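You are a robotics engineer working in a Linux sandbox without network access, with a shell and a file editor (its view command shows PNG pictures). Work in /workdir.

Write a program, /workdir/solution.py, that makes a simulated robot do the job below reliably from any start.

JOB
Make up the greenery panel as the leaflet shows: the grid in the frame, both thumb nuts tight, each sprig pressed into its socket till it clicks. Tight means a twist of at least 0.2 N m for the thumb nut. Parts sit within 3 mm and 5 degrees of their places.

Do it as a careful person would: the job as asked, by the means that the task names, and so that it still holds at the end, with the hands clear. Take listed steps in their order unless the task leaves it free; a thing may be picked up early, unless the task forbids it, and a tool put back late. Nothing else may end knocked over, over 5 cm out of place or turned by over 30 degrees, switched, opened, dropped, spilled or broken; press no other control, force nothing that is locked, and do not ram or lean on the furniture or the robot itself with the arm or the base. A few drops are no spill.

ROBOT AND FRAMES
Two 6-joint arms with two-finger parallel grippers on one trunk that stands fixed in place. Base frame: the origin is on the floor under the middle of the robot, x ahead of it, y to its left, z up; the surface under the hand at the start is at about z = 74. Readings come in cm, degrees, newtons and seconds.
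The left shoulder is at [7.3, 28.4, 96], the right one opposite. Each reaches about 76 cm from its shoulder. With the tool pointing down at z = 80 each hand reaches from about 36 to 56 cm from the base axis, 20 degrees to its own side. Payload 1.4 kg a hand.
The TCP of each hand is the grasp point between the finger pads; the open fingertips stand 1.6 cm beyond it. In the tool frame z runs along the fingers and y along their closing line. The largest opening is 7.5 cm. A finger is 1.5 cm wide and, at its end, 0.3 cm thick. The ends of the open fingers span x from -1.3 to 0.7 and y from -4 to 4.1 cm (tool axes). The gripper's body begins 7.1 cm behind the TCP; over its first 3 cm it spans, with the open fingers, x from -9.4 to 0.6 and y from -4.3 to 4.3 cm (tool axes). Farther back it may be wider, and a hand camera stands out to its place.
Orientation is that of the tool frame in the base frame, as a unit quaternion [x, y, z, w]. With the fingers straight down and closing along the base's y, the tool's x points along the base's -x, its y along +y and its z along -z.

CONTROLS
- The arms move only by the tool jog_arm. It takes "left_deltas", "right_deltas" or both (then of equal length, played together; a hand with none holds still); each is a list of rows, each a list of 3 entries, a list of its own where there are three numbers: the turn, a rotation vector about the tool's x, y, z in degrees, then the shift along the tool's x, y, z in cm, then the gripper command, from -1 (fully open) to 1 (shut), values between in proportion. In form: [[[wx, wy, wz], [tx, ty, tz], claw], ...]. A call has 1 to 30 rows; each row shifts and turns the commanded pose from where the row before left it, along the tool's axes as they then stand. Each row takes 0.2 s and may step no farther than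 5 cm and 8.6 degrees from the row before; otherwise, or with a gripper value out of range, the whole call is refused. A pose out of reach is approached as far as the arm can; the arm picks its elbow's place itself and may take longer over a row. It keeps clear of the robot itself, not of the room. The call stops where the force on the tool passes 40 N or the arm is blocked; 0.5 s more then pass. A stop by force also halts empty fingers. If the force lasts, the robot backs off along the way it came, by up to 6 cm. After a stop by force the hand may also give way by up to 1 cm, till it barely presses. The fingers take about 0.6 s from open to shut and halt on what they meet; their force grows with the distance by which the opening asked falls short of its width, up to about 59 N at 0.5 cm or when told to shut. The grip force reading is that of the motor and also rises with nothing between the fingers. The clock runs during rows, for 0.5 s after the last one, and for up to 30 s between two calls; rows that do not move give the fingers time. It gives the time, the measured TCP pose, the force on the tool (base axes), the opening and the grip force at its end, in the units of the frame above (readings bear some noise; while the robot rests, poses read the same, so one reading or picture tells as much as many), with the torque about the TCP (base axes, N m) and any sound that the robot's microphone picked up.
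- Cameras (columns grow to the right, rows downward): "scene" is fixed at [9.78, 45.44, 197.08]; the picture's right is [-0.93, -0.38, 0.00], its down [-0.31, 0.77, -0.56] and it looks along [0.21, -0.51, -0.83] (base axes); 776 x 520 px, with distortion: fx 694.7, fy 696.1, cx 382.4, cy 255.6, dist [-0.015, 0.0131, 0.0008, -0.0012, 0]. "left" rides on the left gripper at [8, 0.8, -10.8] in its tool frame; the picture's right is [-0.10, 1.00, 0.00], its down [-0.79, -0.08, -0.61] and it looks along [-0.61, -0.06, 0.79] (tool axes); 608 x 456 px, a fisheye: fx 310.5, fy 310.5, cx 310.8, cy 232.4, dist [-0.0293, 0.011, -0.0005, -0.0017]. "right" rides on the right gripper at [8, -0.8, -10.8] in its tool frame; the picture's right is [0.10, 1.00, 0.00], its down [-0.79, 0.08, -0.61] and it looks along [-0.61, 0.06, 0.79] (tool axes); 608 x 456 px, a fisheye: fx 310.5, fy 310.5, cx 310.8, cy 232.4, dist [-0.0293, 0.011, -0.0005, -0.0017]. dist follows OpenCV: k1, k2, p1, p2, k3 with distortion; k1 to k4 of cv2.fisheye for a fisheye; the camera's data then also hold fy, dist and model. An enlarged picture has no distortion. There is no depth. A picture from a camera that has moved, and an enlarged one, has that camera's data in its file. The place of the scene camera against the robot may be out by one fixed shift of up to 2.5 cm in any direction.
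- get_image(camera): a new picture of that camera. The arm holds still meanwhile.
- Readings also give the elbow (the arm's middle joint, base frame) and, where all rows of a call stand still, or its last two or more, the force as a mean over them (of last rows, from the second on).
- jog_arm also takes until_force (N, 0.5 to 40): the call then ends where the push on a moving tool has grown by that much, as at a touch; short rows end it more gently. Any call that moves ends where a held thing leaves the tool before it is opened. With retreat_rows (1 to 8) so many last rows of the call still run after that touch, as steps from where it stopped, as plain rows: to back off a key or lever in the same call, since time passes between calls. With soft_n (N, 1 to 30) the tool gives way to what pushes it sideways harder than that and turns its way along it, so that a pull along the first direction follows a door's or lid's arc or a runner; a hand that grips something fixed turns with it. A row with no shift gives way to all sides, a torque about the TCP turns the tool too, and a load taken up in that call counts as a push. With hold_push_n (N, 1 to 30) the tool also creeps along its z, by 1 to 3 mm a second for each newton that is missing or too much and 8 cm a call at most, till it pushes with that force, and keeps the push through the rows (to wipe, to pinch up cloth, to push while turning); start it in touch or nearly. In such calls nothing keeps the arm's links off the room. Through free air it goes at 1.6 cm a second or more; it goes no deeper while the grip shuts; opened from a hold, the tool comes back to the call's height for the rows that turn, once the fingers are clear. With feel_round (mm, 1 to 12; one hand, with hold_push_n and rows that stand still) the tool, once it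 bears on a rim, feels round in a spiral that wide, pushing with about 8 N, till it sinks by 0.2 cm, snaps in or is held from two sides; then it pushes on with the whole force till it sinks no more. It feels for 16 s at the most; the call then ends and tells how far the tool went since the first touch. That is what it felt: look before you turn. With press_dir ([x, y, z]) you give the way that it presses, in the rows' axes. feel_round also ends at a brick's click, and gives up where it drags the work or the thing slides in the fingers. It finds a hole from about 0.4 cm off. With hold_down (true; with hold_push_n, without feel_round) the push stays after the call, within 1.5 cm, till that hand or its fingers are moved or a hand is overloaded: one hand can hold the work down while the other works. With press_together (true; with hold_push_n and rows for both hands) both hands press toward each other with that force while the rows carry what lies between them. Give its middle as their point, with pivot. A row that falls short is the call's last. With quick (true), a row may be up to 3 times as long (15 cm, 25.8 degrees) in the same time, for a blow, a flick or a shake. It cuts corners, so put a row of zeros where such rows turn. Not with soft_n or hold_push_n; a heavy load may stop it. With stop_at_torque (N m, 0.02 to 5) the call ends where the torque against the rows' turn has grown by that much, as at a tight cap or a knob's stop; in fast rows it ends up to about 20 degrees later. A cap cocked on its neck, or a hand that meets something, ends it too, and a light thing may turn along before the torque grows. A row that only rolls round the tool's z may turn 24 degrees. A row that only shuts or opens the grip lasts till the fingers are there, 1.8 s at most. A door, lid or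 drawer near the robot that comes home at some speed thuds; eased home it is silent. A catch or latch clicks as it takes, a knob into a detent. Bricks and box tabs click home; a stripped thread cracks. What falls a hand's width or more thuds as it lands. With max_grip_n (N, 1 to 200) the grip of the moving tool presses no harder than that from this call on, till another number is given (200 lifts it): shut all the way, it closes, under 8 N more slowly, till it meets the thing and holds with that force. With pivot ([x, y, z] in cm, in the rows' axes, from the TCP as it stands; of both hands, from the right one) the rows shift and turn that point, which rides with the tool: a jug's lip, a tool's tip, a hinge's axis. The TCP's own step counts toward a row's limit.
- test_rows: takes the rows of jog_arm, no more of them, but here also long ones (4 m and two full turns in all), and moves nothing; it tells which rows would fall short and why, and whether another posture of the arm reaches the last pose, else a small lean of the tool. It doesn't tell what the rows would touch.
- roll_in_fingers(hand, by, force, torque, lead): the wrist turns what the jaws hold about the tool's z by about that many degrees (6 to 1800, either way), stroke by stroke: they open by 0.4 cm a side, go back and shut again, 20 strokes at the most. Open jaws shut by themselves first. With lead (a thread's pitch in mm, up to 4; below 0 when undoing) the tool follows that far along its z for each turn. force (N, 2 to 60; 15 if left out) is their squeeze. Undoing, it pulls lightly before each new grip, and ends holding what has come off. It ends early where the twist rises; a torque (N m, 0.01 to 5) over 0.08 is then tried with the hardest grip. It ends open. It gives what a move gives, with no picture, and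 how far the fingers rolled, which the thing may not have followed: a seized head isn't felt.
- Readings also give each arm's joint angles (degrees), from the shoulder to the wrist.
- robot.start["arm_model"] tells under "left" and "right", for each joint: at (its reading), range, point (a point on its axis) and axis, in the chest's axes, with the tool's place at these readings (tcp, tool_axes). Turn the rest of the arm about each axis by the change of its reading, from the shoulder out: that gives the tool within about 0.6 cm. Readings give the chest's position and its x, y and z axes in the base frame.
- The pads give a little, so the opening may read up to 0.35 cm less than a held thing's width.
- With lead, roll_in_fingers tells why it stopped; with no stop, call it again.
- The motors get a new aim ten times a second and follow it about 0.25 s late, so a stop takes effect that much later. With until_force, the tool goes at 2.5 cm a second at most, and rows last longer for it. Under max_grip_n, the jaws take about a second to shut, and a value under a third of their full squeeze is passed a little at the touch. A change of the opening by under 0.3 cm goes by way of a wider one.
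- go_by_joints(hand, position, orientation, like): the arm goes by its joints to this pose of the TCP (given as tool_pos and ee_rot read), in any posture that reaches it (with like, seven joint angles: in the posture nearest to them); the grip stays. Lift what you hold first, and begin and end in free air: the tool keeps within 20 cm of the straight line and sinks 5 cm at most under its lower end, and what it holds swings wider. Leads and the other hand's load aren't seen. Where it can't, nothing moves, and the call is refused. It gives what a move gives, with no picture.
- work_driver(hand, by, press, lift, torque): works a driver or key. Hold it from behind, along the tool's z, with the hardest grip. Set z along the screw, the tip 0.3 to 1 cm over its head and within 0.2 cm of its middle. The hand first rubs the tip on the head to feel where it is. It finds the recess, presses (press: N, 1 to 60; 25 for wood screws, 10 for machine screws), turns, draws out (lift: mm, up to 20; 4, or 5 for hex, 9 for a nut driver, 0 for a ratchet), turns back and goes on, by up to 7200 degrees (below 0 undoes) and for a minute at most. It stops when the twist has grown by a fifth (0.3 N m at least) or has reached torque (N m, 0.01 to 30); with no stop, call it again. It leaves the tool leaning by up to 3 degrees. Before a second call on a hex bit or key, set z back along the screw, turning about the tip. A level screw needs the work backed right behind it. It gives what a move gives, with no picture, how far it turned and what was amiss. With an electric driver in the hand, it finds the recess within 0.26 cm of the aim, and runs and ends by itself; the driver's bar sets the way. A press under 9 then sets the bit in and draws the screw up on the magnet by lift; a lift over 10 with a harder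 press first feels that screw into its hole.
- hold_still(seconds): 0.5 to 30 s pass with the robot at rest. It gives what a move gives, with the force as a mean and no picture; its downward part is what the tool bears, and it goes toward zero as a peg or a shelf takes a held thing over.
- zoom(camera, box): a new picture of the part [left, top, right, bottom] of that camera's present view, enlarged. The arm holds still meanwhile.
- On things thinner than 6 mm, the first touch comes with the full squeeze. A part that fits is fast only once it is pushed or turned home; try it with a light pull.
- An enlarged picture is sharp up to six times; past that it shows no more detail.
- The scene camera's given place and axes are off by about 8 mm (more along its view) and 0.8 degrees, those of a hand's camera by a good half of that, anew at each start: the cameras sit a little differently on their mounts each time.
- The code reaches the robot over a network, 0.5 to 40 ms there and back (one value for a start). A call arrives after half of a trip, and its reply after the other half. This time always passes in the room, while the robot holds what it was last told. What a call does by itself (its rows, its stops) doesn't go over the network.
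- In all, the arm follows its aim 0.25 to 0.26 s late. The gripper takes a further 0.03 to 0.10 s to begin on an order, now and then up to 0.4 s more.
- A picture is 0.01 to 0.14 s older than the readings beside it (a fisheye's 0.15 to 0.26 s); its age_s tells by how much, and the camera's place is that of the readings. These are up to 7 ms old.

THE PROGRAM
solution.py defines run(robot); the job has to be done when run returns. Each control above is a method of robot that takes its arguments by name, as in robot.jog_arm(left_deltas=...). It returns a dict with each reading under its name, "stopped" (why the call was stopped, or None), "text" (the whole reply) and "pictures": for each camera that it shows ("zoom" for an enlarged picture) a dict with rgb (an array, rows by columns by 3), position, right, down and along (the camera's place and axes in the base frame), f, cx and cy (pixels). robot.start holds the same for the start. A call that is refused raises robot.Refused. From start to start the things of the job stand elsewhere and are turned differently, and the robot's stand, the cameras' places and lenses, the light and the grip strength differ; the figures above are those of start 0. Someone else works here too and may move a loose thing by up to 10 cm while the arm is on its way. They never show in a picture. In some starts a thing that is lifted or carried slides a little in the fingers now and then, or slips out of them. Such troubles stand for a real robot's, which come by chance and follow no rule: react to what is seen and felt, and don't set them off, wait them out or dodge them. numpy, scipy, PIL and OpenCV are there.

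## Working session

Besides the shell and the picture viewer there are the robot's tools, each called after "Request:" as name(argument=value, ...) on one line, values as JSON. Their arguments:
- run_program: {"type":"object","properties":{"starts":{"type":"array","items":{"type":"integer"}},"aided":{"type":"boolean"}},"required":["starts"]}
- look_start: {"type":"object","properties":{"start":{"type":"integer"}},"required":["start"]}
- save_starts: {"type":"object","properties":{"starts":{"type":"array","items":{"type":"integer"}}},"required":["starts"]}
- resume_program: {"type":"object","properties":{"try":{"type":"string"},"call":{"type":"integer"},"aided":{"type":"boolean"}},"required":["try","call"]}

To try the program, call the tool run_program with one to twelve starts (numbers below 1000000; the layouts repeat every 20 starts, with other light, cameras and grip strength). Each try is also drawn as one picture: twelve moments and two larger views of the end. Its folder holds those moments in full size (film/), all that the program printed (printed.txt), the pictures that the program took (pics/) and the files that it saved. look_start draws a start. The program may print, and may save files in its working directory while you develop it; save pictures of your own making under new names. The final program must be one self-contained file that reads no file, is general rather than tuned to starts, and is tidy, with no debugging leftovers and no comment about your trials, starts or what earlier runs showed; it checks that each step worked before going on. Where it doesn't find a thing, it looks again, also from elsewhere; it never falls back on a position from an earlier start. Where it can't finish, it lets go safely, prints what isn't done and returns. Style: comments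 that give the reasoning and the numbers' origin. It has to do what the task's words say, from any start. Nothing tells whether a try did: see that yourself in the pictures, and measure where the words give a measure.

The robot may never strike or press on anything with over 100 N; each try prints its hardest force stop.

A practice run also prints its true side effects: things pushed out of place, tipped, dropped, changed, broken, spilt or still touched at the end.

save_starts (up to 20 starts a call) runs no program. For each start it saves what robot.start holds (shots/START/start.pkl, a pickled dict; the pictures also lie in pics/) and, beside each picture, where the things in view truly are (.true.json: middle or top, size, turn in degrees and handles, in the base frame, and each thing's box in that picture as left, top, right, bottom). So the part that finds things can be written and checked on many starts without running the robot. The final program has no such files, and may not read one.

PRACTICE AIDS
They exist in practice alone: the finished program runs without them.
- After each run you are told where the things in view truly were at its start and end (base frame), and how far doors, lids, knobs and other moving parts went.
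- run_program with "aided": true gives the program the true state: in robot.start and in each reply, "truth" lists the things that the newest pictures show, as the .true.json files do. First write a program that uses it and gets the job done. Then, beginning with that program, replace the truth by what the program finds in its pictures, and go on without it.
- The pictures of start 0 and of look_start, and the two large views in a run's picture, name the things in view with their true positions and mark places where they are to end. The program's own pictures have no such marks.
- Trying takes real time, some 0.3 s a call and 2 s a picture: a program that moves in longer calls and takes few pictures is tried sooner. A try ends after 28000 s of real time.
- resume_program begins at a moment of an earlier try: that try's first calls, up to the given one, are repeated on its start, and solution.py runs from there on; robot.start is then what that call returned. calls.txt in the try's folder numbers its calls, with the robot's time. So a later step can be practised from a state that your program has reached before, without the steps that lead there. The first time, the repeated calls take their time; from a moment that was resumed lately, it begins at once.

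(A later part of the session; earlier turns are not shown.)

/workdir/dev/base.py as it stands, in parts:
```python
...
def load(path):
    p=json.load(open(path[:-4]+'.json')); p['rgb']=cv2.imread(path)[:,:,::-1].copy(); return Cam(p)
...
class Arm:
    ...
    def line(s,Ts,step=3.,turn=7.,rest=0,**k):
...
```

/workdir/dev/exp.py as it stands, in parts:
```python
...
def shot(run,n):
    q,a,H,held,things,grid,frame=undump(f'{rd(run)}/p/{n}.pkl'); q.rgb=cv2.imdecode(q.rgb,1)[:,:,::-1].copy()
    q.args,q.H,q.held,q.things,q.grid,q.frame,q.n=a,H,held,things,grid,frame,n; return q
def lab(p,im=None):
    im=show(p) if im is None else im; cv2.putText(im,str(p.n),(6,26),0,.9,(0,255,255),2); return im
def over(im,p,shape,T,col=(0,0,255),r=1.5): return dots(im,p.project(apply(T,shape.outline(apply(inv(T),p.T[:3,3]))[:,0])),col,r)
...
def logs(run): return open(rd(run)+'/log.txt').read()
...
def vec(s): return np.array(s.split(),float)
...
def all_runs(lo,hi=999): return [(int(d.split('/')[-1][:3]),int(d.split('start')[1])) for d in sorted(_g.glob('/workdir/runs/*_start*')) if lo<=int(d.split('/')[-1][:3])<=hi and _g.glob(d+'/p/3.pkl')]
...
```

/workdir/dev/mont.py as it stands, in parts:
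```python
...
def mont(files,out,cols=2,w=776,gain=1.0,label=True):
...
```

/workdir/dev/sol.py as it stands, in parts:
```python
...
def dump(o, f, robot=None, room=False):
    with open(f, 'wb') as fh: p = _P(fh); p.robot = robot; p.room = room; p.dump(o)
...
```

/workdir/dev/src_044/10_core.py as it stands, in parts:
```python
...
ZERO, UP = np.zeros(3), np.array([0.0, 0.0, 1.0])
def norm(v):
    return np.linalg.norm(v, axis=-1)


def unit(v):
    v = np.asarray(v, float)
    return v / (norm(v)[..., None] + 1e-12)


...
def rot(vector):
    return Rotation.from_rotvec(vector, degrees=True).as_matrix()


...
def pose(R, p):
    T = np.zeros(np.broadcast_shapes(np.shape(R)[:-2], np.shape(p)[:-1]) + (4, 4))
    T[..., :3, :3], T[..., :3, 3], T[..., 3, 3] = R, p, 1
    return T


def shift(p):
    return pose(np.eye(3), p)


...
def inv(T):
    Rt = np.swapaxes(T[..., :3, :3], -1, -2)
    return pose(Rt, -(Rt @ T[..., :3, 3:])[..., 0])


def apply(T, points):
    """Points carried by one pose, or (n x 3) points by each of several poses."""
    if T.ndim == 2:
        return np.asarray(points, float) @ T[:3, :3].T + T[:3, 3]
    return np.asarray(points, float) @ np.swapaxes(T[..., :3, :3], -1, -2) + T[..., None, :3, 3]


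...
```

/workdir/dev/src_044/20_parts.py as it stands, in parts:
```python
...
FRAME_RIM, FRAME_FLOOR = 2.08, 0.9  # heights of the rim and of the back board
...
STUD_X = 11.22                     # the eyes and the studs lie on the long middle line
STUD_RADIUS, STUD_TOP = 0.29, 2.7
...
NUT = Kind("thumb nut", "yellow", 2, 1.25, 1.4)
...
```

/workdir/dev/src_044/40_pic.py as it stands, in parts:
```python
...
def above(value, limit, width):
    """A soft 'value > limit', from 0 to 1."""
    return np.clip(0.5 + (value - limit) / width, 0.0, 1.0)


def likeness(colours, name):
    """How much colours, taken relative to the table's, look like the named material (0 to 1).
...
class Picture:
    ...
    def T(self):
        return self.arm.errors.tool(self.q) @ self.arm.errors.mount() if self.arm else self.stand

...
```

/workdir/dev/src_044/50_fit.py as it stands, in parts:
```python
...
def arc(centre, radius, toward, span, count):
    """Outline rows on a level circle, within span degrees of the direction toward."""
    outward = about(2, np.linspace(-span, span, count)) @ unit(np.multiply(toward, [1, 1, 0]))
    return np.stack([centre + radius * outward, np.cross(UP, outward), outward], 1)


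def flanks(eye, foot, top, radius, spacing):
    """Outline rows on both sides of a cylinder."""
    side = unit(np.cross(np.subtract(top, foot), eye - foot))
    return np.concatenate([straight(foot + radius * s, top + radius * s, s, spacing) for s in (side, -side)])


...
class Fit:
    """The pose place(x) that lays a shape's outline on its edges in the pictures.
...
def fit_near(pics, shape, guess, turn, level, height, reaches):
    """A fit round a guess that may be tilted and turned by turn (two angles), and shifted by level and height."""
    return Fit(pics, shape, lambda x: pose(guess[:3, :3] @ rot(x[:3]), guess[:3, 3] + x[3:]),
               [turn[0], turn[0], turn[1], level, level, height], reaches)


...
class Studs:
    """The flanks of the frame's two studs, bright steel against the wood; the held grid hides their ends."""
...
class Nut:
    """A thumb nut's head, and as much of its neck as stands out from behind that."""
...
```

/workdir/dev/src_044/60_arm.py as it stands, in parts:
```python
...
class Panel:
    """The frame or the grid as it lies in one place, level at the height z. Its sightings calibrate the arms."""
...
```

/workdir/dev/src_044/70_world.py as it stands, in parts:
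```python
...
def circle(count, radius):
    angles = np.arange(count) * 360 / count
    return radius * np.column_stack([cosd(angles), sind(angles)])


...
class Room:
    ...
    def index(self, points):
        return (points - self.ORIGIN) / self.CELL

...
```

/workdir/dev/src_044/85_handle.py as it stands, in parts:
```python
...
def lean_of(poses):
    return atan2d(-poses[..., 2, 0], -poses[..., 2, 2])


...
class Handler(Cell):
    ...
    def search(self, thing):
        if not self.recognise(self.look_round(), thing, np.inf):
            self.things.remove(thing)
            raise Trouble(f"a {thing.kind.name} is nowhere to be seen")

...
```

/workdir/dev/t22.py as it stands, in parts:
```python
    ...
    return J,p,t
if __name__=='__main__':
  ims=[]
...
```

View /workdir/view/a.png

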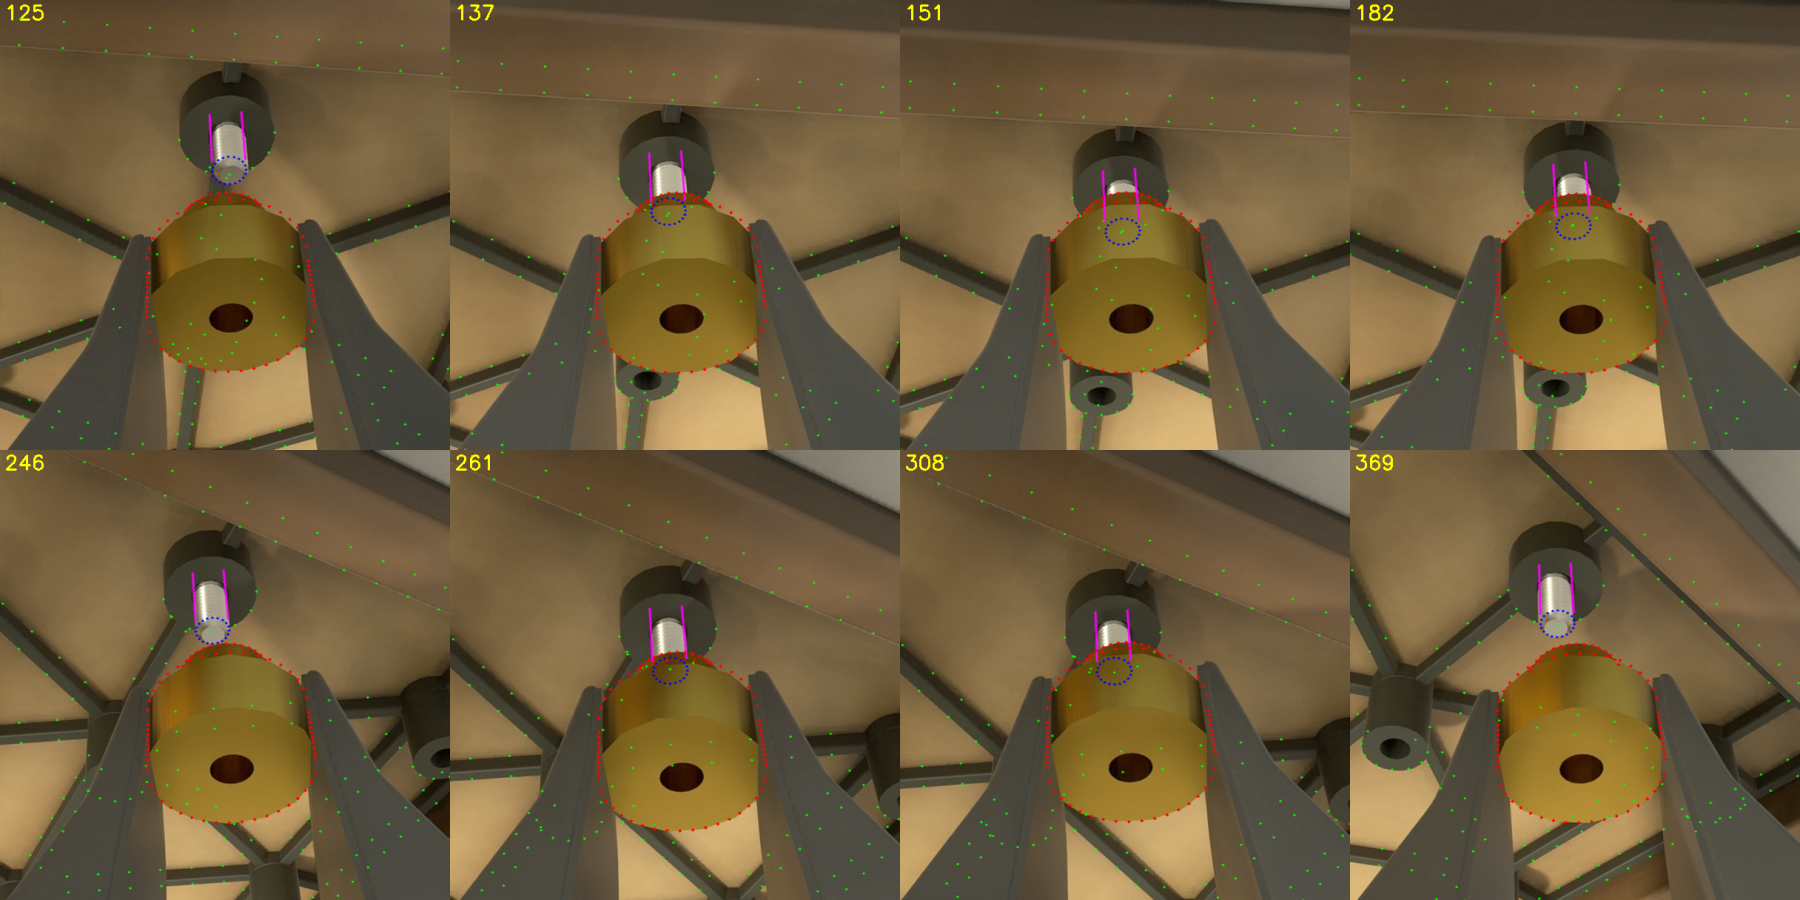

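```bash
cd /workdir; sed -n 150,230p src/60_arm.py; awk '$1>=124 && $1<=167' runs/044_start124/trace.txt | cut -c1-190; grep -n "^ *13[0-5]" runs/044_start124/calls.txt | cut -c1-400; cat /tmp/t32_?.txt | cut -c1-220
```

```text
        log('FELT', (self.T - T)[:3, 3], self.value('wrist_force'), bool(self.reply['stopped']))
        return norm((self.T - T)[:3, 3]) < 0.45

    def lower(self, T, force):
        """Go straight down to the height of T or till it pushes with force; gives the height still left."""
        for _ in range(2):
            left = self.T[2, 3] - T[2, 3]
            if left > 0.05 and not self.move_by(-left * UP, 0.2, until_force=force)["stopped"]:
                break
        return self.T[2, 3] - T[2, 3]

    def feel_round(self, millimetres):
        """Press lightly downward and seek the way in."""
        self.jog([(ZERO, ZERO)] * 2, hold_push_n=4, feel_round=millimetres, press_dir=(-self.T[2, :3]).tolist())

    def feel_down(self, T):
        """Lower toward T, feeling round if it bears too early; gives the height still left."""
        if self.lower(T, 5) > 0.6:
            self.feel_round(3)
        return self.T[2, 3] - T[2, 3]

    def ease_down(self, T, force):
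        """Sink toward T in short steps, till it is there, pushes with force or clicks.

        A step into something adds up to 5 N, and at rest friction shows as up to 3 N. The hand
        gives way to what pushes it sideways harder than that. The wrist bends by some degrees
        under the push, which each step turns back: a sprig that leans does not click. All this
        takes the command centimetres from the hand, so the rows that lead back are given.
        """
        unloaded, way_back = np.clip(self.value("wrist_force")[2], -3, 3), []
        for _ in range(22):
            off, push = (T - self.T)[:3, 3], np.array(self.value("wrist_force"))
            if off[2] > -0.05 or self.clicked or way_back and push[2] - unloaded > force:
                break
            way = [*(0.6 * off + 0.02 * (push - np.clip(push, -3, 3)))[:2], -0.16]
            step = np.array([0.6 * rotvec((inv(self.T) @ T)[:3, :3]), way @ self.T[:3, :3]])
            self.jog([step])
            way_back.insert(0, -step)
        return way_back

    def pause(self, rows=1):
        """Stand still; a hand camera's picture is up to 0.26 s old."""
        return self.jog([(ZERO, ZERO)] * rows)

    def set_gap(self, gap):
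        self.claw = float(np.clip(1 - 2 * gap / FULL_GAP, -1, 1))
        for _ in range(3):
            if abs(self.gap - gap) > 0.15:
                self.pause()

    def shut(self, force):
        self.claw = 1.0
        return self.jog([(ZERO, ZERO)] * 2, max_grip_n=force)

    def look(self):
        reply = self.listen(self.robot.get_image(camera=self.hand))
        return Picture(reply["pictures"][self.hand], self.tint, self)

    def zoom(self, point, radius):
        """An enlarged picture of the room within radius of a point."""
        centre = apply(inv(self.T @ self.errors.mount()), point)
        uv = self.lens.pixels(centre + radius * np.array([[1, 0, 0], [-1, 0, 0], [0, 1, 0], [0, -1, 0]]))
        box = np.clip([uv.min(0), uv.max(0)], [[0, 0], [8, 8]], [self.lens.size - 8, self.lens.size])
        reply = self.listen(self.robot.zoom(camera=self.hand, box=box.ravel().tolist()))
        return Picture(reply["pictures"]["zoom"], self.tint, self)

    def station(self, azimuth, radius, z, heading=0.0, lean=0.0):
        """A tool pose given round the shoulder; heading counts from the arm's own direction."""
        return pose(hand_axes(azimuth + heading, lean),
                    shoulder(self.hand) * [1, 1, 0] + [radius * cosd(azimuth), radius * sind(azimuth), z])

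    def sweep(self, start, end):
        """Poses from start to end, about a row apart, with all joints turning and the height changing evenly."""
        ends, count = inverse(self.hand, self.errors.reading(np.array([start, end]))), 20
        for _ in range(2):
            path = self.errors.tool(np.linspace(*ends, count))
            path[:, 2, 3] = np.linspace(start[2, 3], end[2, 3], count)
            steps = inv(path[:-1]) @ path[1:]
            count = int(count * max(*norm(steps[:, :3, 3]) / 3.8, *norm(rotvec(steps[:, :3, :3])) / 8)) + 2
        outward = unit((path[:, :3, 3] - shoulder(self.hand)) * [1, 1, 0])
        for _ in range(4):
124 169.8 l 1 [0. 0. 0.] [0. 0. 0.] -> [44.17, 4.21, 80.07] [-2.3, 1.0, -0.8] [0.01, 0.01, -0.01] 2.26 False False
127 170.8 l 2 [-0.56  0.53  0.09] [0.38 0.18 0.59] -> [44.31, 4.54, 79.42] [-3.6, 2.3, 0.0] [-0.03, -0.01, 0.05] 2.26 False False
128 171.8 l 1 [-0.    0.16  0.14] [ 0.04 -0.06  0.16] -> [44.2, 4.62, 79.2] [3.4, -1.8, -1.0] [-0.01, 0.08, -0.04] 2.26 False False
129 172.5 l 1 [ 0.1  -0.02  0.14] [-0.02  0.01  0.17] -> [44.21, 4.6, 79.11] [0.4, 0.2, -0.2] [-0.05, 0.02, -0.01] 2.26 False False
130 173.4 l 1 [0.15 0.03 0.13] [-0.01  0.    0.16] -> [44.26, 4.59, 78.92] [-4.2, 2.4, 0.4] [0.03, 0.01, 0.02] 2.26 False False
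131 174.2 l 1 [ 0.09 -0.03 -0.01] [ 0.01 -0.05  0.16] -> [44.24, 4.53, 78.92] [0.7, -1.4, 4.4] [-0.01, 0.01, 0.02] 2.26 False False
132 174.9 l 1 [ 0.04 -0.08 -0.11] [ 0.04 -0.01  0.16] -> [44.22, 4.56, 78.88] [1.9, -0.9, 6.9] [-0.07, -0.02, 0.0] 2.26 False False
133 175.7 l 1 [ 0.04 -0.08 -0.05] [0.02 0.   0.16] -> [44.23, 4.56, 78.85] [3.5, -0.8, 10.9] [-0.1, 0.0, 0.0] 2.26 False False
134 192.4 l 2 [0. 0. 0.] [0. 0. 0.] -> [44.31, 4.67, 78.83] [-3.1, 2.2, 3.9] [-0.03, -0.03, 0.02] 2.26 False False
135 193.1 l 1 [0. 0. 0.] [-0.21  0.   -1.18] -> [44.31, 4.69, 79.63] [-1.9, 1.8, -1.1] [-0.06, 0.0, -0.01] 2.26 False False
136 193.8 l 1 [0. 0. 0.] [0. 0. 0.] -> [44.32, 4.7, 79.64] [-0.2, -0.3, -1.2] [-0.03, 0.03, -0.03] 2.26 False False
139 194.6 l 1 [-0.14 -0.11  0.02] [-0.05 -0.07  0.11] -> [44.21, 4.71, 79.48] [3.0, -1.9, -1.0] [0.01, 0.01, -0.02] 2.26 False False
140 195.4 l 1 [-0.08 -0.04  0.19] [-0.09  0.    0.  ] -> [44.21, 4.71, 79.47] [2.8, -1.9, -0.9] [-0.01, 0.0, -0.04] 2.26 False False
141 196.1 l 1 [-0.08 -0.04  0.19] [-0.09  0.   -0.01] -> [44.17, 4.65, 79.51] [-0.4, 1.0, -1.6] [0.01, 0.0, -0.02] 2.26 False False
142 196.8 l 1 [-0.08  0.06  0.11] [-0.02  0.03  0.17] -> [44.43, 4.47, 79.57] [-0.1, 0.0, -0.7] [0.0, -0.03, 0.02] 2.26 False False
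143 197.5 l 1 [ 0.3   0.08 -0.01] [ 0.12 -0.1   0.14] -> [44.28, 4.56, 79.43] [-3.6, 1.9, -0.2] [-0.04, -0.03, -0.04] 2.26 False False
144 198.2 l 1 [ 0.06 -0.08 -0.04] [ 0.05 -0.03  0.15] -> [44.15, 4.62, 79.29] [1.8, -0.7, 0.6] [0.01, 0.03, -0.05] 2.26 False False
145 198.9 l 1 [ 0.02 -0.13  0.01] [-0.    0.05  0.16] -> [44.17, 4.64, 79.07] [-2.3, 2.8, 0.2] [0.02, 0.0, 0.01] 2.26 False False
146 199.7 l 1 [-0.03 -0.18  0.02] [-0.01  0.03  0.16] -> [44.23, 4.66, 78.97] [1.9, -2.0, 2.3] [-0.02, 0.0, 0.01] 2.26 False False
147 200.4 l 1 [ 0.11 -0.03  0.01] [-0.02 -0.    0.17] -> [44.21, 4.68, 78.92] [2.8, -2.3, 5.9] [-0.07, -0.03, 0.02] 2.26 False False
148 217.1 l 2 [0. 0. 0.] [0. 0. 0.] -> [44.27, 4.8, 78.83] [-2.6, 2.0, 3.7] [-0.08, 0.0, 0.0] 2.26 False False
149 217.8 l 1 [0. 0. 0.] [-0.22  0.   -1.18] -> [44.13, 4.88, 79.39] [-1.4, 1.3, -1.3] [0.01, 0.0, 0.01] 2.26 False False
150 218.5 l 1 [0. 0. 0.] [0. 0. 0.] -> [44.14, 4.87, 79.41] [-1.1, 0.1, -1.4] [-0.01, 0.0, 0.0] 2.26 False False
153 219.3 l 1 [-0.14 -1.    0.03] [-0.22 -0.04 -0.06] -> [44.17, 4.77, 79.5] [0.6, 0.2, -1.4] [0.0, -0.02, -0.04] 2.26 False False
154 220.1 l 1 [-0.1  -0.71  0.02] [-0.13 -0.05 -0.  ] -> [44.22, 4.68, 79.58] [3.9, -3.3, -1.4] [0.05, 0.0, 0.03] 2.26 False False
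155 220.8 l 1 [ 0.22 -0.23  0.16] [-0.05 -0.07  0.06] -> [44.16, 4.64, 79.53] [1.9, -1.0, -1.2] [0.03, -0.01, -0.01] 2.26 False False
156 221.5 l 1 [ 0.19 -0.2   0.13] [-0.   -0.02  0.16] -> [44.15, 4.61, 79.51] [3.1, -1.8, -1.2] [0.01, 0.09, 0.02] 2.26 False False
157 222.2 l 1 [-0.07  0.12  0.2 ] [ 0.01 -0.01  0.16] -> [44.14, 4.49, 79.4] [0.1, -1.4, -0.7] [0.01, 0.03, 0.05] 2.26 False False
158 223.0 l 1 [0.02 0.03 0.04] [0.08 0.01 0.15] -> [44.15, 4.51, 79.3] [2.2, -1.6, 0.0] [0.02, 0.04, -0.03] 2.26 False False
159 223.7 l 1 [0.01 0.13 0.04] [ 0.07 -0.    0.15] -> [44.1, 4.58, 79.1] [3.1, -1.7, -0.4] [0.03, 0.06, 0.02] 2.26 False False
160 224.5 l 1 [0.01 0.13 0.04] [0.02 0.02 0.16] -> [44.12, 4.58, 78.96] [-3.6, 1.9, -0.2] [0.01, 0.01, 0.01] 2.26 False False
161 225.2 l 1 [-0.04  0.07 -0.05] [ 0.03 -0.01  0.16] -> [44.12, 4.59, 78.91] [-1.1, -0.4, 1.5] [0.03, 0.04, 0.03] 2.26 False False
162 225.9 l 1 [-0.04  0.07 -0.05] [0.02 0.01 0.16] -> [44.09, 4.62, 78.79] [-4.2, 2.1, 4.7] [-0.05, -0.01, 0.03] 2.26 False False
163 226.6 l 1 [-0.09  0.02 -0.04] [ 0.   -0.    0.16] -> [44.09, 4.62, 78.8] [-2.1, 1.4, 4.0] [-0.07, -0.03, 0.0] 2.26 False False
164 227.3 l 1 [-0.09  0.02 -0.04] [0.   0.02 0.16] -> [44.02, 4.52, 78.77] [-5.0, 2.4, 6.4] [-0.09, -0.06, -0.04] 2.26 False False
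165 244.1 l 2 [0. 0. 0.] [0. 0. 0.] -> [44.11, 4.62, 78.78] [-2.6, 1.8, 5.6] [-0.08, -0.03, -0.01] 2.26 False False
166 244.8 l 1 [0. 0. 0.] [-0.24  0.01 -1.18] -> [44.05, 4.75, 79.36] [-0.4, -0.6, -1.8] [0.0, 0.03, -0.05] 2.26 False False
167 245.5 l 1 [0. 0. 0.] [0. 0. 0.] -> [44.03, 4.71, 79.39] [1.5, -1.2, -0.9] [-0.01, 0.03, 0.01] 2.26 False False
130:130 173.4 s jog_arm
131:131 174.2 s jog_arm
132:132 174.9 s jog_arm
133:133 175.7 s jog_arm
134:134 192.4 s jog_arm
135:135 193.1 s jog_arm
(44, 128) {'left': 9, 'right': 11} Gl3:242/0.78 Gl9:406/0.87 Gl12:346/0.80 Gl15:420/0.81 Gl21:382/0.80 Fl6:231/0.84 Fl9:208/0.85 Fl15:153/0.76
(44, 126) {'left': 9, 'right': 9} Gl3:439/0.91 Gl12:370/0.85 Gl15:236/0.83 Gl21:228/0.52!6.8 Fl6:167/0.60 Fl9:141/0.72 Fl15:130/0.74
(44, 124) {'left': 10, 'right': 9} Gl3:343/0.84 Gl9:387/0.89 Gl12:447/0.84 Gl15:422/0.84 Gl21:476/0.85 Fl6:194/0.83 Fl9:198/0.89 Fl15:138/0.67
(44, 122) {'left': 7, 'right': 8} Gl3:216/0.82 Gl9:411/0.89 Gl12:390/0.81 Gl15:440/0.83 Gl21:456/0.86 Fl6:194/0.69 Fl9:156/0.84
(44, 120) {'left': 7, 'right': 9} Gl3:450/0.86 Gl6:239/0.86 Gl12:326/0.83 Gl15:203/0.47!6.9 Gl21:160/0.86 Fl6:176/0.63
(43, 114) {'left': 9, 'right': 7} Gl3:365/0.87 Gl9:465/0.87 Gl12:400/0.89 Gl15:413/0.86 Gl18:298/0.87 Gl21:506/0.90 Fl6:203/0.73 Fl9:212/0.75 Fl15:193/0.70
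(43, 112) {'left': 9, 'right': 11} Gl3:360/0.84 Gl9:320/0.89 Gl12:288/0.83 Gl15:381/0.81 Gl21:246/0.82 Fl6:216/0.79 Fl9:130/0.63
(43, 110) {'left': 9, 'right': 7} Gl3:353/0.88 Gl9:441/0.90 Gl12:457/0.85 Gl15:380/0.88 Gl18:220/0.91 Gl21:495/0.88 Gr30:234/0.48!6.8 Fl9:218/0.78 Fl15:200/0.72
(43, 108) {'left': 9, 'right': 10} Gl3:237/0.80 Gl9:428/0.89 Gl12:396/0.84 Gl15:432/0.83 Gl21:394/0.84 Fl6:235/0.86 Fl9:213/0.87 Fl15:137/0.70
(42, 106) {'left': 9, 'right': 9} Gl3:405/0.84 Gl12:343/0.76 Gl15:226/0.77 Gl21:210/0.48!6.8 Fl9:142/0.71 Fl15:129/0.73
(41, 98) {'left': 9, 'right': 10} Gl3:377/0.85 Gl6:224/0.90 Gl9:341/0.90 Gl12:307/0.90 Gl15:394/0.83 Gl21:357/0.88 Gr24:196/0.57!6.8 Fl9:137/0.70
(41, 96) {'left': 9, 'right': 6} Gl3:455/0.84 Gl9:480/0.85 Gl12:346/0.87 Gl15:505/0.90 Gl18:465/0.89 Gl21:456/0.89 Fl6:207/0.85 Fl9:207/0.74 Fl15:200/0.72 Fr27:138/0.72!3.3
(41, 94) {'left': 9, 'right': 6} Gl3:385/0.83 Gl9:460/0.85 Gl12:388/0.86 Gl15:439/0.85 Gl18:312/0.84 Gl21:498/0.88 Fl6:209/0.74 Fl9:204/0.73 Fl15:185/0.66
(44, 129) {'left': 10, 'right': 7} Gl3:439/0.87 Gl9:237/0.53!6.7 Gl12:433/0.85 Gl15:297/0.87 Gl21:478/0.85 Fl6:189/0.78 Fl9:210/0.84 Fl15:182/0.75
(44, 127) {'left': 9, 'right': 8} Gl3:240/0.82 Gl9:413/0.88 Gl12:475/0.86 Gl15:369/0.85 Gl21:480/0.85 Fl6:229/0.84 Fl9:215/0.79 Fl15:190/0.77
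(44, 125) {'left': 9, 'right': 9} Gl3:351/0.91 Gl9:234/0.53!6.8 Gl12:443/0.87 Gl15:262/0.54!6.8 Gl21:383/0.86 Fl3:149/0.87 Fl6:219/0.78 Fl9:156/0.87 Fl15:130/0.81
(44, 123) {'left': 1, 'right': 10} Gl9:247/0.47 Gl15:353/0.70!7.7 Gl21:128/0.74!7.6
(44, 121) {'left': 8, 'right': 10} Gl3:396/0.85 Gl6:286/0.90 Gl9:253/0.90 Gl12:350/0.90 Gl15:341/0.88 Gl21:235/0.93 Gr30:215/0.47!6.9 Fl9:122/0.64
(43, 115) {'left': 7, 'right': 10} Gl3:316/0.73 Gl6:217/0.80 Gl9:312/0.81 Gl12:247/0.75 Gl15:342/0.69
(43, 113) {'left': 9, 'right': 9} Gl3:253/0.87 Gl6:280/0.87 Gl9:440/0.88 Gl12:295/0.84 Gl15:460/0.82 Gl21:312/0.85 Fl6:202/0.72 Fl9:157/0.83
(43, 111) {'left': 9, 'right': 11} Gl3:221/0.46!6.8 Gl6:289/0.56!6.8 Gl9:420/0.90 Gl12:218/0.84 Gl15:445/0.83 Gl21:140/0.82 Fl6:216/0.77 Fl9:154/0.82 Fl15:121/0.81
(43, 107) {'left': 9, 'right': 9} Gl3:331/0.79 Gl9:432/0.89 Gl12:430/0.82 Gl15:394/0.85 Gl18:134/0.45!6.9 Gl21:476/0.85 Fl6:220/0.79 Fl9:220/0.78 Fl15:183/0.72
(42, 91) {'left': 7, 'right': 11} Gl3:367/0.81 Gl6:310/0.85 Gl9:380/0.83 Gl12:181/0.72 Gl15:410/0.77 Gl21:125/0.79 Fl6:207/0.75 Fl9:149/0.79
(42, 105) {'left': 9, 'right': 8} Gl3:329/0.85 Gl9:249/0.54!6.8 Gl12:425/0.84 Gl15:258/0.52!6.8 Gl21:391/0.84 Fl6:219/0.78 Fl9:156/0.79 Fl15:131/0.80
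(42, 103) {'left': 8, 'right': 10} Gl9:287/0.55!6.8 Gl15:394/0.80 Gl21:139/0.86
(42, 101) {'left': 8, 'right': 10} Gl3:399/0.86 Gl6:285/0.92 Gl9:245/0.89 Gl12:331/0.87 Gl15:331/0.87 Gl21:207/0.89 Gr30:218/0.50!6.8
```

```bash
cd /workdir/dev; cat > t34.py <<'E'
from exp import *
import collections
rows=[];cnt=collections.Counter()
for run in all_runs(34):
    L=logs(run).splitlines(); step='';z=None;k=0
    for i,l in enumerate(L):
        if l.startswith('=='): step=l; k=0
        m=re.match(r'  #(\d+) zoom',l)
        if m: z=int(m[1])
        m=re.match(r' sunk \[(.*?)\]',l)
        if m:
            nut='nut' in step; s=vec(m[1]); nxt=[x for x in L[i+1:i+6] if not x.startswith('  ')]
            f=vec(re.match(r' felt \[(.*?)\]',nxt[0])[1]) if nxt[0].startswith(' felt') else None
            rim=f is not None and nxt[1].startswith(' RIM')
            res='rim' if rim else 'felt' if f is not None else 'ok'
            cnt[nut,min(k,2),res]+=1
            if nut and k==0:
                p=shot(run,z); d=unit((apply(p.arm.T@p.H,ZERO)-p.T[:3,3])*[1,1,0]); c=np.cross(UP,d)
                e=s if f is None else f
                rows.append((run,z,res,p.arm.hand,e@d,e@c,s[2],p.arm.gap,lean_of(p.arm.T)))
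                if res!='ok': print(run,z,res,p.arm.hand,f'along {e@d:.2f} across {e@c:.2f} h {s[2]:.2f} gap {p.arm.gap} lean {lean_of(p.arm.T):.0f}')
            k+=1
for k in sorted(cnt): print(k,cnt[k])
a=np.array([r[4:] for r in rows if r[2]=='ok']); print(a.mean(0),a.std(0))
pickle.dump(rows,open('/tmp/t34.pkl','wb'))
E
python3 t34.py
```

```text
Traceback (most recent call last):
  File "/workdir/dev/t34.py", line 13, in <module>
    f=vec(re.match(r' felt \[(.*?)\]',nxt[0])[1]) if nxt[0].startswith(' felt') else None
                                                     ~~~^^^
IndexError: list index out of range
```

```bash
cd /workdir/dev; sed -i "s/if not x.startswith('  ')\]/if not x.startswith('  ')]+['','']/" t34.py; python3 t34.py
```

```text
(37, 26) 195 rim right along -0.08 across -0.22 h 0.02 gap 2.21 lean 19
(37, 26) 284 rim right along 0.08 across -0.14 h 0.43 gap 2.24 lean 33
(37, 26) 378 rim right along 0.01 across -0.10 h 0.39 gap 2.38 lean 12
(37, 30) 389 felt left along 0.17 across -0.26 h -0.17 gap 2.38 lean 54
(37, 54) 156 rim left along -0.03 across 0.09 h -0.00 gap 2.38 lean 13
(37, 54) 269 rim left along 0.01 across 0.04 h -0.04 gap 2.26 lean 13
(38, 67) 122 rim left along -0.07 across -0.03 h -0.02 gap 2.34 lean 3
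(38, 76) 323 felt left along 0.17 across -0.06 h -0.11 gap 2.35 lean 14
(38, 77) 170 felt left along -0.04 across -0.18 h -0.12 gap 2.39 lean 12
(38, 78) 155 felt right along 0.13 across 0.10 h -0.01 gap 2.37 lean 1
(38, 78) 263 felt right along 0.05 across 0.06 h -0.07 gap 2.38 lean 11
(40, 80) 129 rim right along -0.02 across -0.09 h -0.03 gap 2.4 lean 13
(40, 81) 234 felt right along 0.13 across -0.04 h -0.07 gap 2.39 lean 26
(40, 90) 127 rim left along -0.08 across 0.14 h -0.04 gap 2.35 lean 14
(40, 91) 241 rim right along 0.15 across -0.12 h -0.05 gap 2.41 lean 37
(41, 84) 238 felt right along 0.15 across -0.05 h -0.08 gap 2.39 lean 13
(41, 94) 128 rim left along 0.06 across 0.02 h -0.09 gap 2.26 lean 13
(41, 94) 298 rim right along -0.03 across -0.11 h -0.12 gap 2.39 lean 12
(41, 96) 243 rim right along 0.00 across -0.02 h -0.06 gap 2.41 lean 13
(41, 97) 128 rim left along -0.11 across 0.21 h -0.02 gap 2.27 lean 11
(41, 99) 256 felt right along 0.14 across 0.11 h -0.08 gap 2.28 lean 26
(42, 105) 136 rim right along 0.14 across -0.16 h -0.05 gap 2.3 lean 13
(42, 107) 132 rim left along 0.10 across -0.01 h -0.13 gap 2.34 lean 2
(42, 110) 271 rim right along 0.13 across -0.08 h -0.06 gap 2.4 lean 36
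(43, 107) 131 rim left along -0.05 across -0.02 h -0.07 gap 2.34 lean 2
(43, 110) 272 felt right along -0.10 across -0.02 h -0.04 gap 2.4 lean 25
(43, 111) 255 rim right along -0.06 across 0.02 h -0.06 gap 2.39 lean 37
(43, 114) 131 rim left along -0.12 across -0.19 h -0.01 gap 2.25 lean 11
(44, 120) 246 felt right along 0.13 across 0.06 h -0.04 gap 2.4 lean 14
(44, 121) 143 felt right along 0.03 across -0.14 h -0.07 gap 2.35 lean 12
(44, 121) 253 rim right along -0.01 across 0.11 h -0.04 gap 2.35 lean 26
(44, 122) 244 felt right along -0.08 across -0.25 h -0.07 gap 2.27 lean 12
(44, 123) 134 rim right along -0.05 across 0.11 h 0.09 gap 2.24 lean 36
(44, 124) 125 rim left along -0.12 across 0.11 h -0.03 gap 2.26 lean 10
(44, 124) 246 rim left along -0.16 across 0.12 h -0.03 gap 2.36 lean 12
(44, 124) 369 felt left along 0.05 across -0.14 h -0.03 gap 2.39 lean 12
(44, 125) 478 felt right along -0.77 across 0.03 h 0.03 gap 2.26 lean 8
(False, 0, 'felt') 17
(False, 0, 'ok') 660
(False, 0, 'rim') 14
(False, 1, 'felt') 8
(False, 1, 'ok') 48
(False, 1, 'rim') 3
(False, 2, 'felt') 2
(False, 2, 'ok') 14
(False, 2, 'rim') 4
(True, 0, 'felt') 14
(True, 0, 'ok') 119
(True, 0, 'rim') 23
(True, 1, 'felt') 1
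(True, 1, 'ok') 18
(True, 1, 'rim') 11
(True, 2, 'felt') 2
(True, 2, 'ok') 8
(True, 2, 'rim') 18
[-0.    0.   -0.47  2.33 14.61] [ 0.05  0.05  0.14  0.07 11.66]
```

```bash
cd /workdir/dev; cat > t35.py <<'E'
from exp import *
class Nut2(Nut):
    @staticmethod
    def outline(eye):
        end = (0.6 if eye[2] > 0 else -NUT.height) * UP
        return np.concatenate([Nut.outline(eye), arc(end, HR, eye, 170, 18 * (abs(unit(eye - end)[2]) > 0.3))])
    @staticmethod
    def contrast(points, inner, outer):
        on_hole = (norm(points[:, :2]) < 0.5)[:, None]
        return np.where(on_hole, above(norm(outer - inner), 0.2, 0.1) * likeness(outer, "yellow"), Nut.contrast(points, inner, outer))
HR=0.315
class Stud:
    swell=0.03
    @staticmethod
    def outline(eye):
        return np.concatenate([flanks(eye, -0.9 * UP, -0.15 * UP, STUD_RADIUS, 0.05), arc(ZERO, 0.22, -eye, 50, 12)])
    @staticmethod
    def contrast(points, inner, outer):
        return np.maximum(Studs.contrast(points, inner, outer), above(inner[..., 2] - outer[..., 2], 0.4, 0.2)*above(0.3,inner[...,0],0.1))
if __name__=='__main__':
  rows=pickle.load(open('/tmp/t34.pkl','rb')); out=[]; ims=[]
  for run,n,res,hand,al,ac,h,gap,lean in rows:
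    if run[0]<38 or run==(44,125): continue
    z=shot(run,n); l=shot(run,n+1); T=z.arm.T
    L=logs(run); s=vec(re.search(r' sunk \[(.*?)\]',L[L.index(f'#{n} zoom'):])[1])
    fit=fit_near([l,z],Grid,z.grid.T,(0.15,0.3),0.2,0.06,(0.5,0.3,0.2,0.12))
    x=STUD_X*np.sign(apply(inv(fit.T),T[:3,3])[0]); top=apply(fit.T,[x,0,STUD_TOP-FRAME_FLOOR])
    sf=fit_near([z],Stud,shift(top),(0,0),0.15,0,(0.3,0.15,0.1))
    H=l.H
    nf=Fit([z],Nut2,lambda x: T@pose(rot(x[:3])@z.H[:3,:3],z.H[:3,3]+x[3:]),[1,6,0,.2,.1,.2],(0.6,0.3,0.2,0.12))
    d=unit((top-z.T[:3,3])*[1,1,0]); c=np.cross(UP,d); B=np.array([d,c,UP])
    dn=B@(apply(nf.T,-1.4*UP)-apply(T@H,-1.4*UP)); ds=B@sf.x[3:]
    out.append((res,*ds[:2],*dn,*(B@s),nf.x[1],sf.support,nf.support,fit.x[5],lean,*(B@(T@H)[:3,2])[:2],*H[:3,3]))
    if res!='ok': print(run,n,res,'stud',ds[:2],round(sf.support,2),'nut',dn,nf.x[:2],round(nf.support,2),'hand',B@s)
    if len(out)%9==0:
        im=lab(z); over(im,z,Stud,sf.T,(255,0,255),1); over(im,z,Nut2,nf.T); ims.append(im)
  pickle.dump(out,open('/tmp/t35.pkl','wb'))
  for r in ('ok','felt','rim'):
    a=np.array([o[1:] for o in out if o[0]==r]); print(r,len(a),'\n',a.mean(0),'\n',a.std(0))
  mont(ims[:12],'/workdir/view/a.png',4,400)
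E
python3 t35.py
```

```text
Traceback (most recent call last):
  File "/workdir/dev/t35.py", line 26, in <module>
    fit=fit_near([l,z],Grid,z.grid.T,(0.15,0.3),0.2,0.06,(0.5,0.3,0.2,0.12))
                            ^^^^^^^^
  File "/workdir/dev/sol.py", line 830, in T
    return self.at(self.place)
           ~~~~~~~^^^^^^^^^^^^
  File "/workdir/dev/sol.py", line 826, in at
    return flat_pose(*place, 0) @ self.rest
                                  ^^^^^^^^^
AttributeError: 'Panel' object has no attribute 'rest'
```

View /workdir/view/a.png

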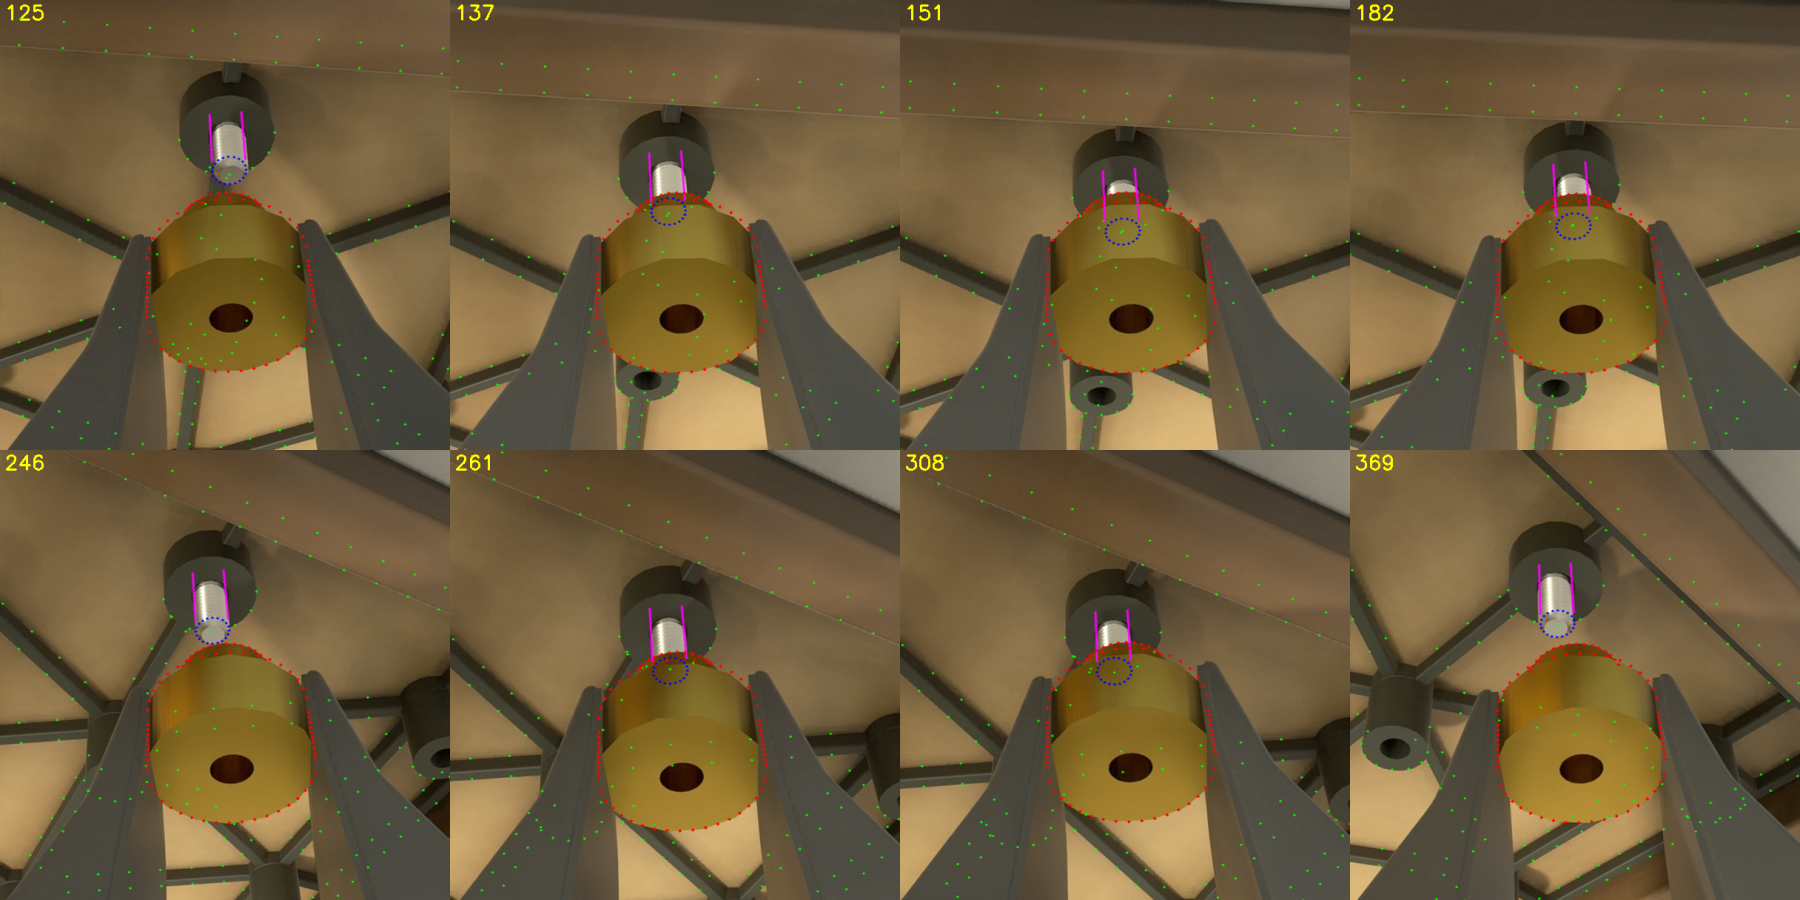

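```bash
cd /workdir/dev; cat >> exp.py <<'E'
def _old_panel(self,n):
    if n=='rest': return shift(self.__dict__['z']*UP)
    raise AttributeError(n)
Panel.__getattr__=_old_panel
E
python3 t35.py
```

```text
(38, 67) 122 rim stud [-0.16 -0.05] 0.95 nut [ 0.05  0.01 -0.02] [ 0.01 -1.35] 0.98 hand [-0.01 -0.07 -0.02]
(38, 76) 323 felt stud [ 0.05 -0.01] 0.98 nut [ 0.04  0.01 -0.02] [-0.01 -1.6 ] 0.9 hand [-0.08  0.06 -0.11]
(38, 77) 170 felt stud [ 0.05 -0.05] 0.9 nut [ 0.01  0.   -0.  ] [ 0.01 -0.81] 0.93 hand [-0.03  0.07 -0.12]
(38, 78) 155 felt stud [-0.01 -0.05] 0.64 nut [ 0.05 -0.   -0.02] [ 0.02 -0.42] 1.0 hand [-0.    0.02 -0.01]
(38, 78) 263 felt stud [-0.03  0.09] 1.0 nut [ 0.04 -0.   -0.02] [-0.03  0.04] 0.93 hand [-0.06 -0.01 -0.07]
(40, 80) 129 rim stud [-0.1  -0.07] 1.0 nut [ 0.06 -0.01 -0.04] [-0.05 -1.38] 0.93 hand [-0.02 -0.02 -0.03]
(40, 81) 234 felt stud [0.01 0.03] 1.0 nut [ 0.08 -0.   -0.04] [-0.03 -2.03] 0.85 hand [-0.05  0.02 -0.07]
(40, 90) 127 rim stud [-0.02 -0.06] 0.88 nut [ 0.04  0.   -0.02] [ 0.02 -1.87] 0.88 hand [-0.04  0.02 -0.04]
(40, 91) 241 rim stud [-0.12 -0.02] 1.0 nut [-0.  0.  0.] [0.01 1.2 ] 0.71 hand [ 0.14 -0.07 -0.05]
(41, 84) 238 felt stud [ 0.03 -0.05] 0.98 nut [ 0.04 -0.   -0.02] [-0.   -1.42] 0.95 hand [-0.02  0.08 -0.08]
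(41, 94) 128 rim stud [ 0.18 -0.06] 0.69 nut [ 0.04  0.   -0.02] [ 0.01 -1.82] 0.89 hand [ 0.06 -0.03 -0.09]
(41, 94) 298 rim stud [0.06 0.05] 0.86 nut [ 0.03 -0.   -0.01] [-0.05 -1.13] 0.96 hand [ 0.09 -0.07 -0.12]
(41, 96) 243 rim stud [-0.06  0.11] 1.0 nut [ 0.04  0.   -0.01] [ 0.05 -2.16] 0.89 hand [ 0.    0.06 -0.06]
(41, 97) 128 rim stud [ 0.01 -0.  ] 0.98 nut [ 0. -0. -0.] [-0.04  0.11] 0.91 hand [ 0.01  0.08 -0.02]
(41, 99) 256 felt stud [-0.03  0.09] 1.0 nut [ 0.07 -0.   -0.04] [ 0.04 -1.62] 0.88 hand [-0.09  0.04 -0.08]
(42, 105) 136 rim stud [-0.13  0.01] 1.0 nut [ 0.05 -0.   -0.02] [-0.   -1.78] 0.9 hand [ 0.12  0.04 -0.05]
(42, 107) 132 rim stud [-0.01  0.02] 0.62 nut [ 0.05  0.01 -0.03] [ 0.01 -1.14] 0.98 hand [ 0.    0.02 -0.13]
(42, 110) 271 rim stud [ 0.01 -0.03] 1.0 nut [0. 0. 0.] [0.05 1.79] 0.69 hand [ 0.2   0.04 -0.06]
(43, 107) 131 rim stud [-0.18 -0.01] 0.9 nut [ 0.05  0.01 -0.03] [ 0.02 -1.35] 1.0 hand [ 0.   -0.04 -0.07]
(43, 110) 272 felt stud [-0.1   0.03] 1.0 nut [ 0.07  0.   -0.04] [ 0.06 -1.61] 0.89 hand [-0.08  0.01 -0.04]
(43, 111) 255 rim stud [-0.13  0.01] 1.0 nut [ 0.01 -0.   -0.01] [ 0.02 -0.05] 0.86 hand [ 0.12 -0.18 -0.06]
(43, 114) 131 rim stud [-0.03 -0.1 ] 1.0 nut [-0.01 -0.    0.  ] [-0.    0.17] 0.95 hand [-0.1  -0.06 -0.01]
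(44, 120) 246 felt stud [0.   0.02] 1.0 nut [ 0.04 -0.01 -0.02] [ 0.07 -2.09] 0.92 hand [-0.06  0.05 -0.04]
(44, 121) 143 felt stud [-0.12 -0.03] 0.98 nut [ 0.04 -0.   -0.02] [ 0.   -1.36] 0.95 hand [-0.08  0.08 -0.07]
(44, 121) 253 rim stud [-0.1   0.01] 1.0 nut [ 0.07 -0.   -0.04] [ 0.03 -1.99] 0.83 hand [ 0.03  0.06 -0.04]
(44, 122) 244 felt stud [-0.12 -0.02] 1.0 nut [ 0.04 -0.   -0.02] [-0.   -1.07] 0.93 hand [-0.02 -0.01 -0.07]
(44, 123) 134 rim stud [-0.12  0.06] 1.0 nut [ 0. -0. -0.] [-0.   -1.52] 0.85 hand [0.01 0.04 0.09]
(44, 124) 125 rim stud [0.09 0.06] 0.95 nut [-0.02 -0.    0.  ] [0.01 1.27] 0.93 hand [-0.02  0.01 -0.03]
(44, 124) 246 rim stud [0.07 0.  ] 0.98 nut [0. 0. 0.] [-0.02 -0.83] 0.91 hand [-0.05 -0.01 -0.03]
(44, 124) 369 felt stud [ 0.05 -0.03] 1.0 nut [ 0.02  0.   -0.  ] [ 0.02 -1.14] 0.93 hand [-0.02  0.01 -0.03]
ok 80 
 [-0.07 -0.    0.03 -0.   -0.01 -0.    0.   -0.47 -1.09  0.96  0.89 -0.02 16.1   0.01  0.    0.03  0.01  0.79] 
 [0.05 0.04 0.03 0.   0.01 0.05 0.05 0.04 0.9  0.1  0.07 0.03 9.46 0.01 0.   0.08 0.01 0.1 ]
felt 12 
 [-0.02  0.    0.05 -0.   -0.02 -0.05  0.03 -0.07 -1.26  0.96  0.92 -0.01 14.87  0.01  0.    0.05  0.01  0.73] 
 [0.06 0.05 0.02 0.   0.01 0.03 0.03 0.03 0.6  0.1  0.04 0.04 6.88 0.01 0.   0.07 0.01 0.11]
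rim 18 
 [-0.04 -0.    0.03  0.   -0.01  0.03 -0.01 -0.05 -0.77  0.93  0.89 -0.01 16.8   0.01  0.    0.02  0.01  0.76] 
 [ 0.1   0.05  0.03  0.    0.01  0.07  0.06  0.05  1.19  0.11  0.08  0.04 11.75  0.01  0.    0.12  0.01  0.11]
```

```bash
cd /workdir/dev; cat > t36.py <<'E'
from exp import *
out=pickle.load(open('/tmp/t35.pkl','rb'))
im=np.full((600,1800,3),255,np.uint8)
for k in range(3):
  cv2.line(im,(300+600*k,0),(300+600*k,600),(200,200,200)); cv2.line(im,(0,300),(1800,300),(200,200,200))
  for r in (100,200): cv2.circle(im,(300+600*k,300),r,(200,200,200))
for o in out:
    res=o[0]; a=np.array(o[1:]); ds=a[0:2]; dn=a[2:5]; s=a[5:8]; lean=a[12]
    # height error: how much lower the foot truly is than thought
    dz=(s[2]+(0.47 if res=='ok' else 0.06))
    e0=np.array([-0.06,0])+(s[:2] if res!='ok' else 0)
    e1=e0+dn[:2]-ds
    e2=e1+[(dz+dn[2])*np.tan(np.radians(lean+35)),0]
    col={'ok':(0,160,0),'felt':(0,160,255),'rim':(0,0,255)}[res]
    for k,e in enumerate((e1-(s[:2] if res!='ok' else 0),e1,e2)): cv2.circle(im,(int(300+600*k+1000*e[0]),int(300-1000*e[1])),4,col,-1)
a=cv2.imread('/workdir/view/a.png'); a=cv2.resize(a,(1800,a.shape[0]*1800//a.shape[1]))[:900]
cv2.imwrite('/workdir/view/b.png',np.vstack([im,a]))
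E
python3 t36.py
```

```text
(no output)
```

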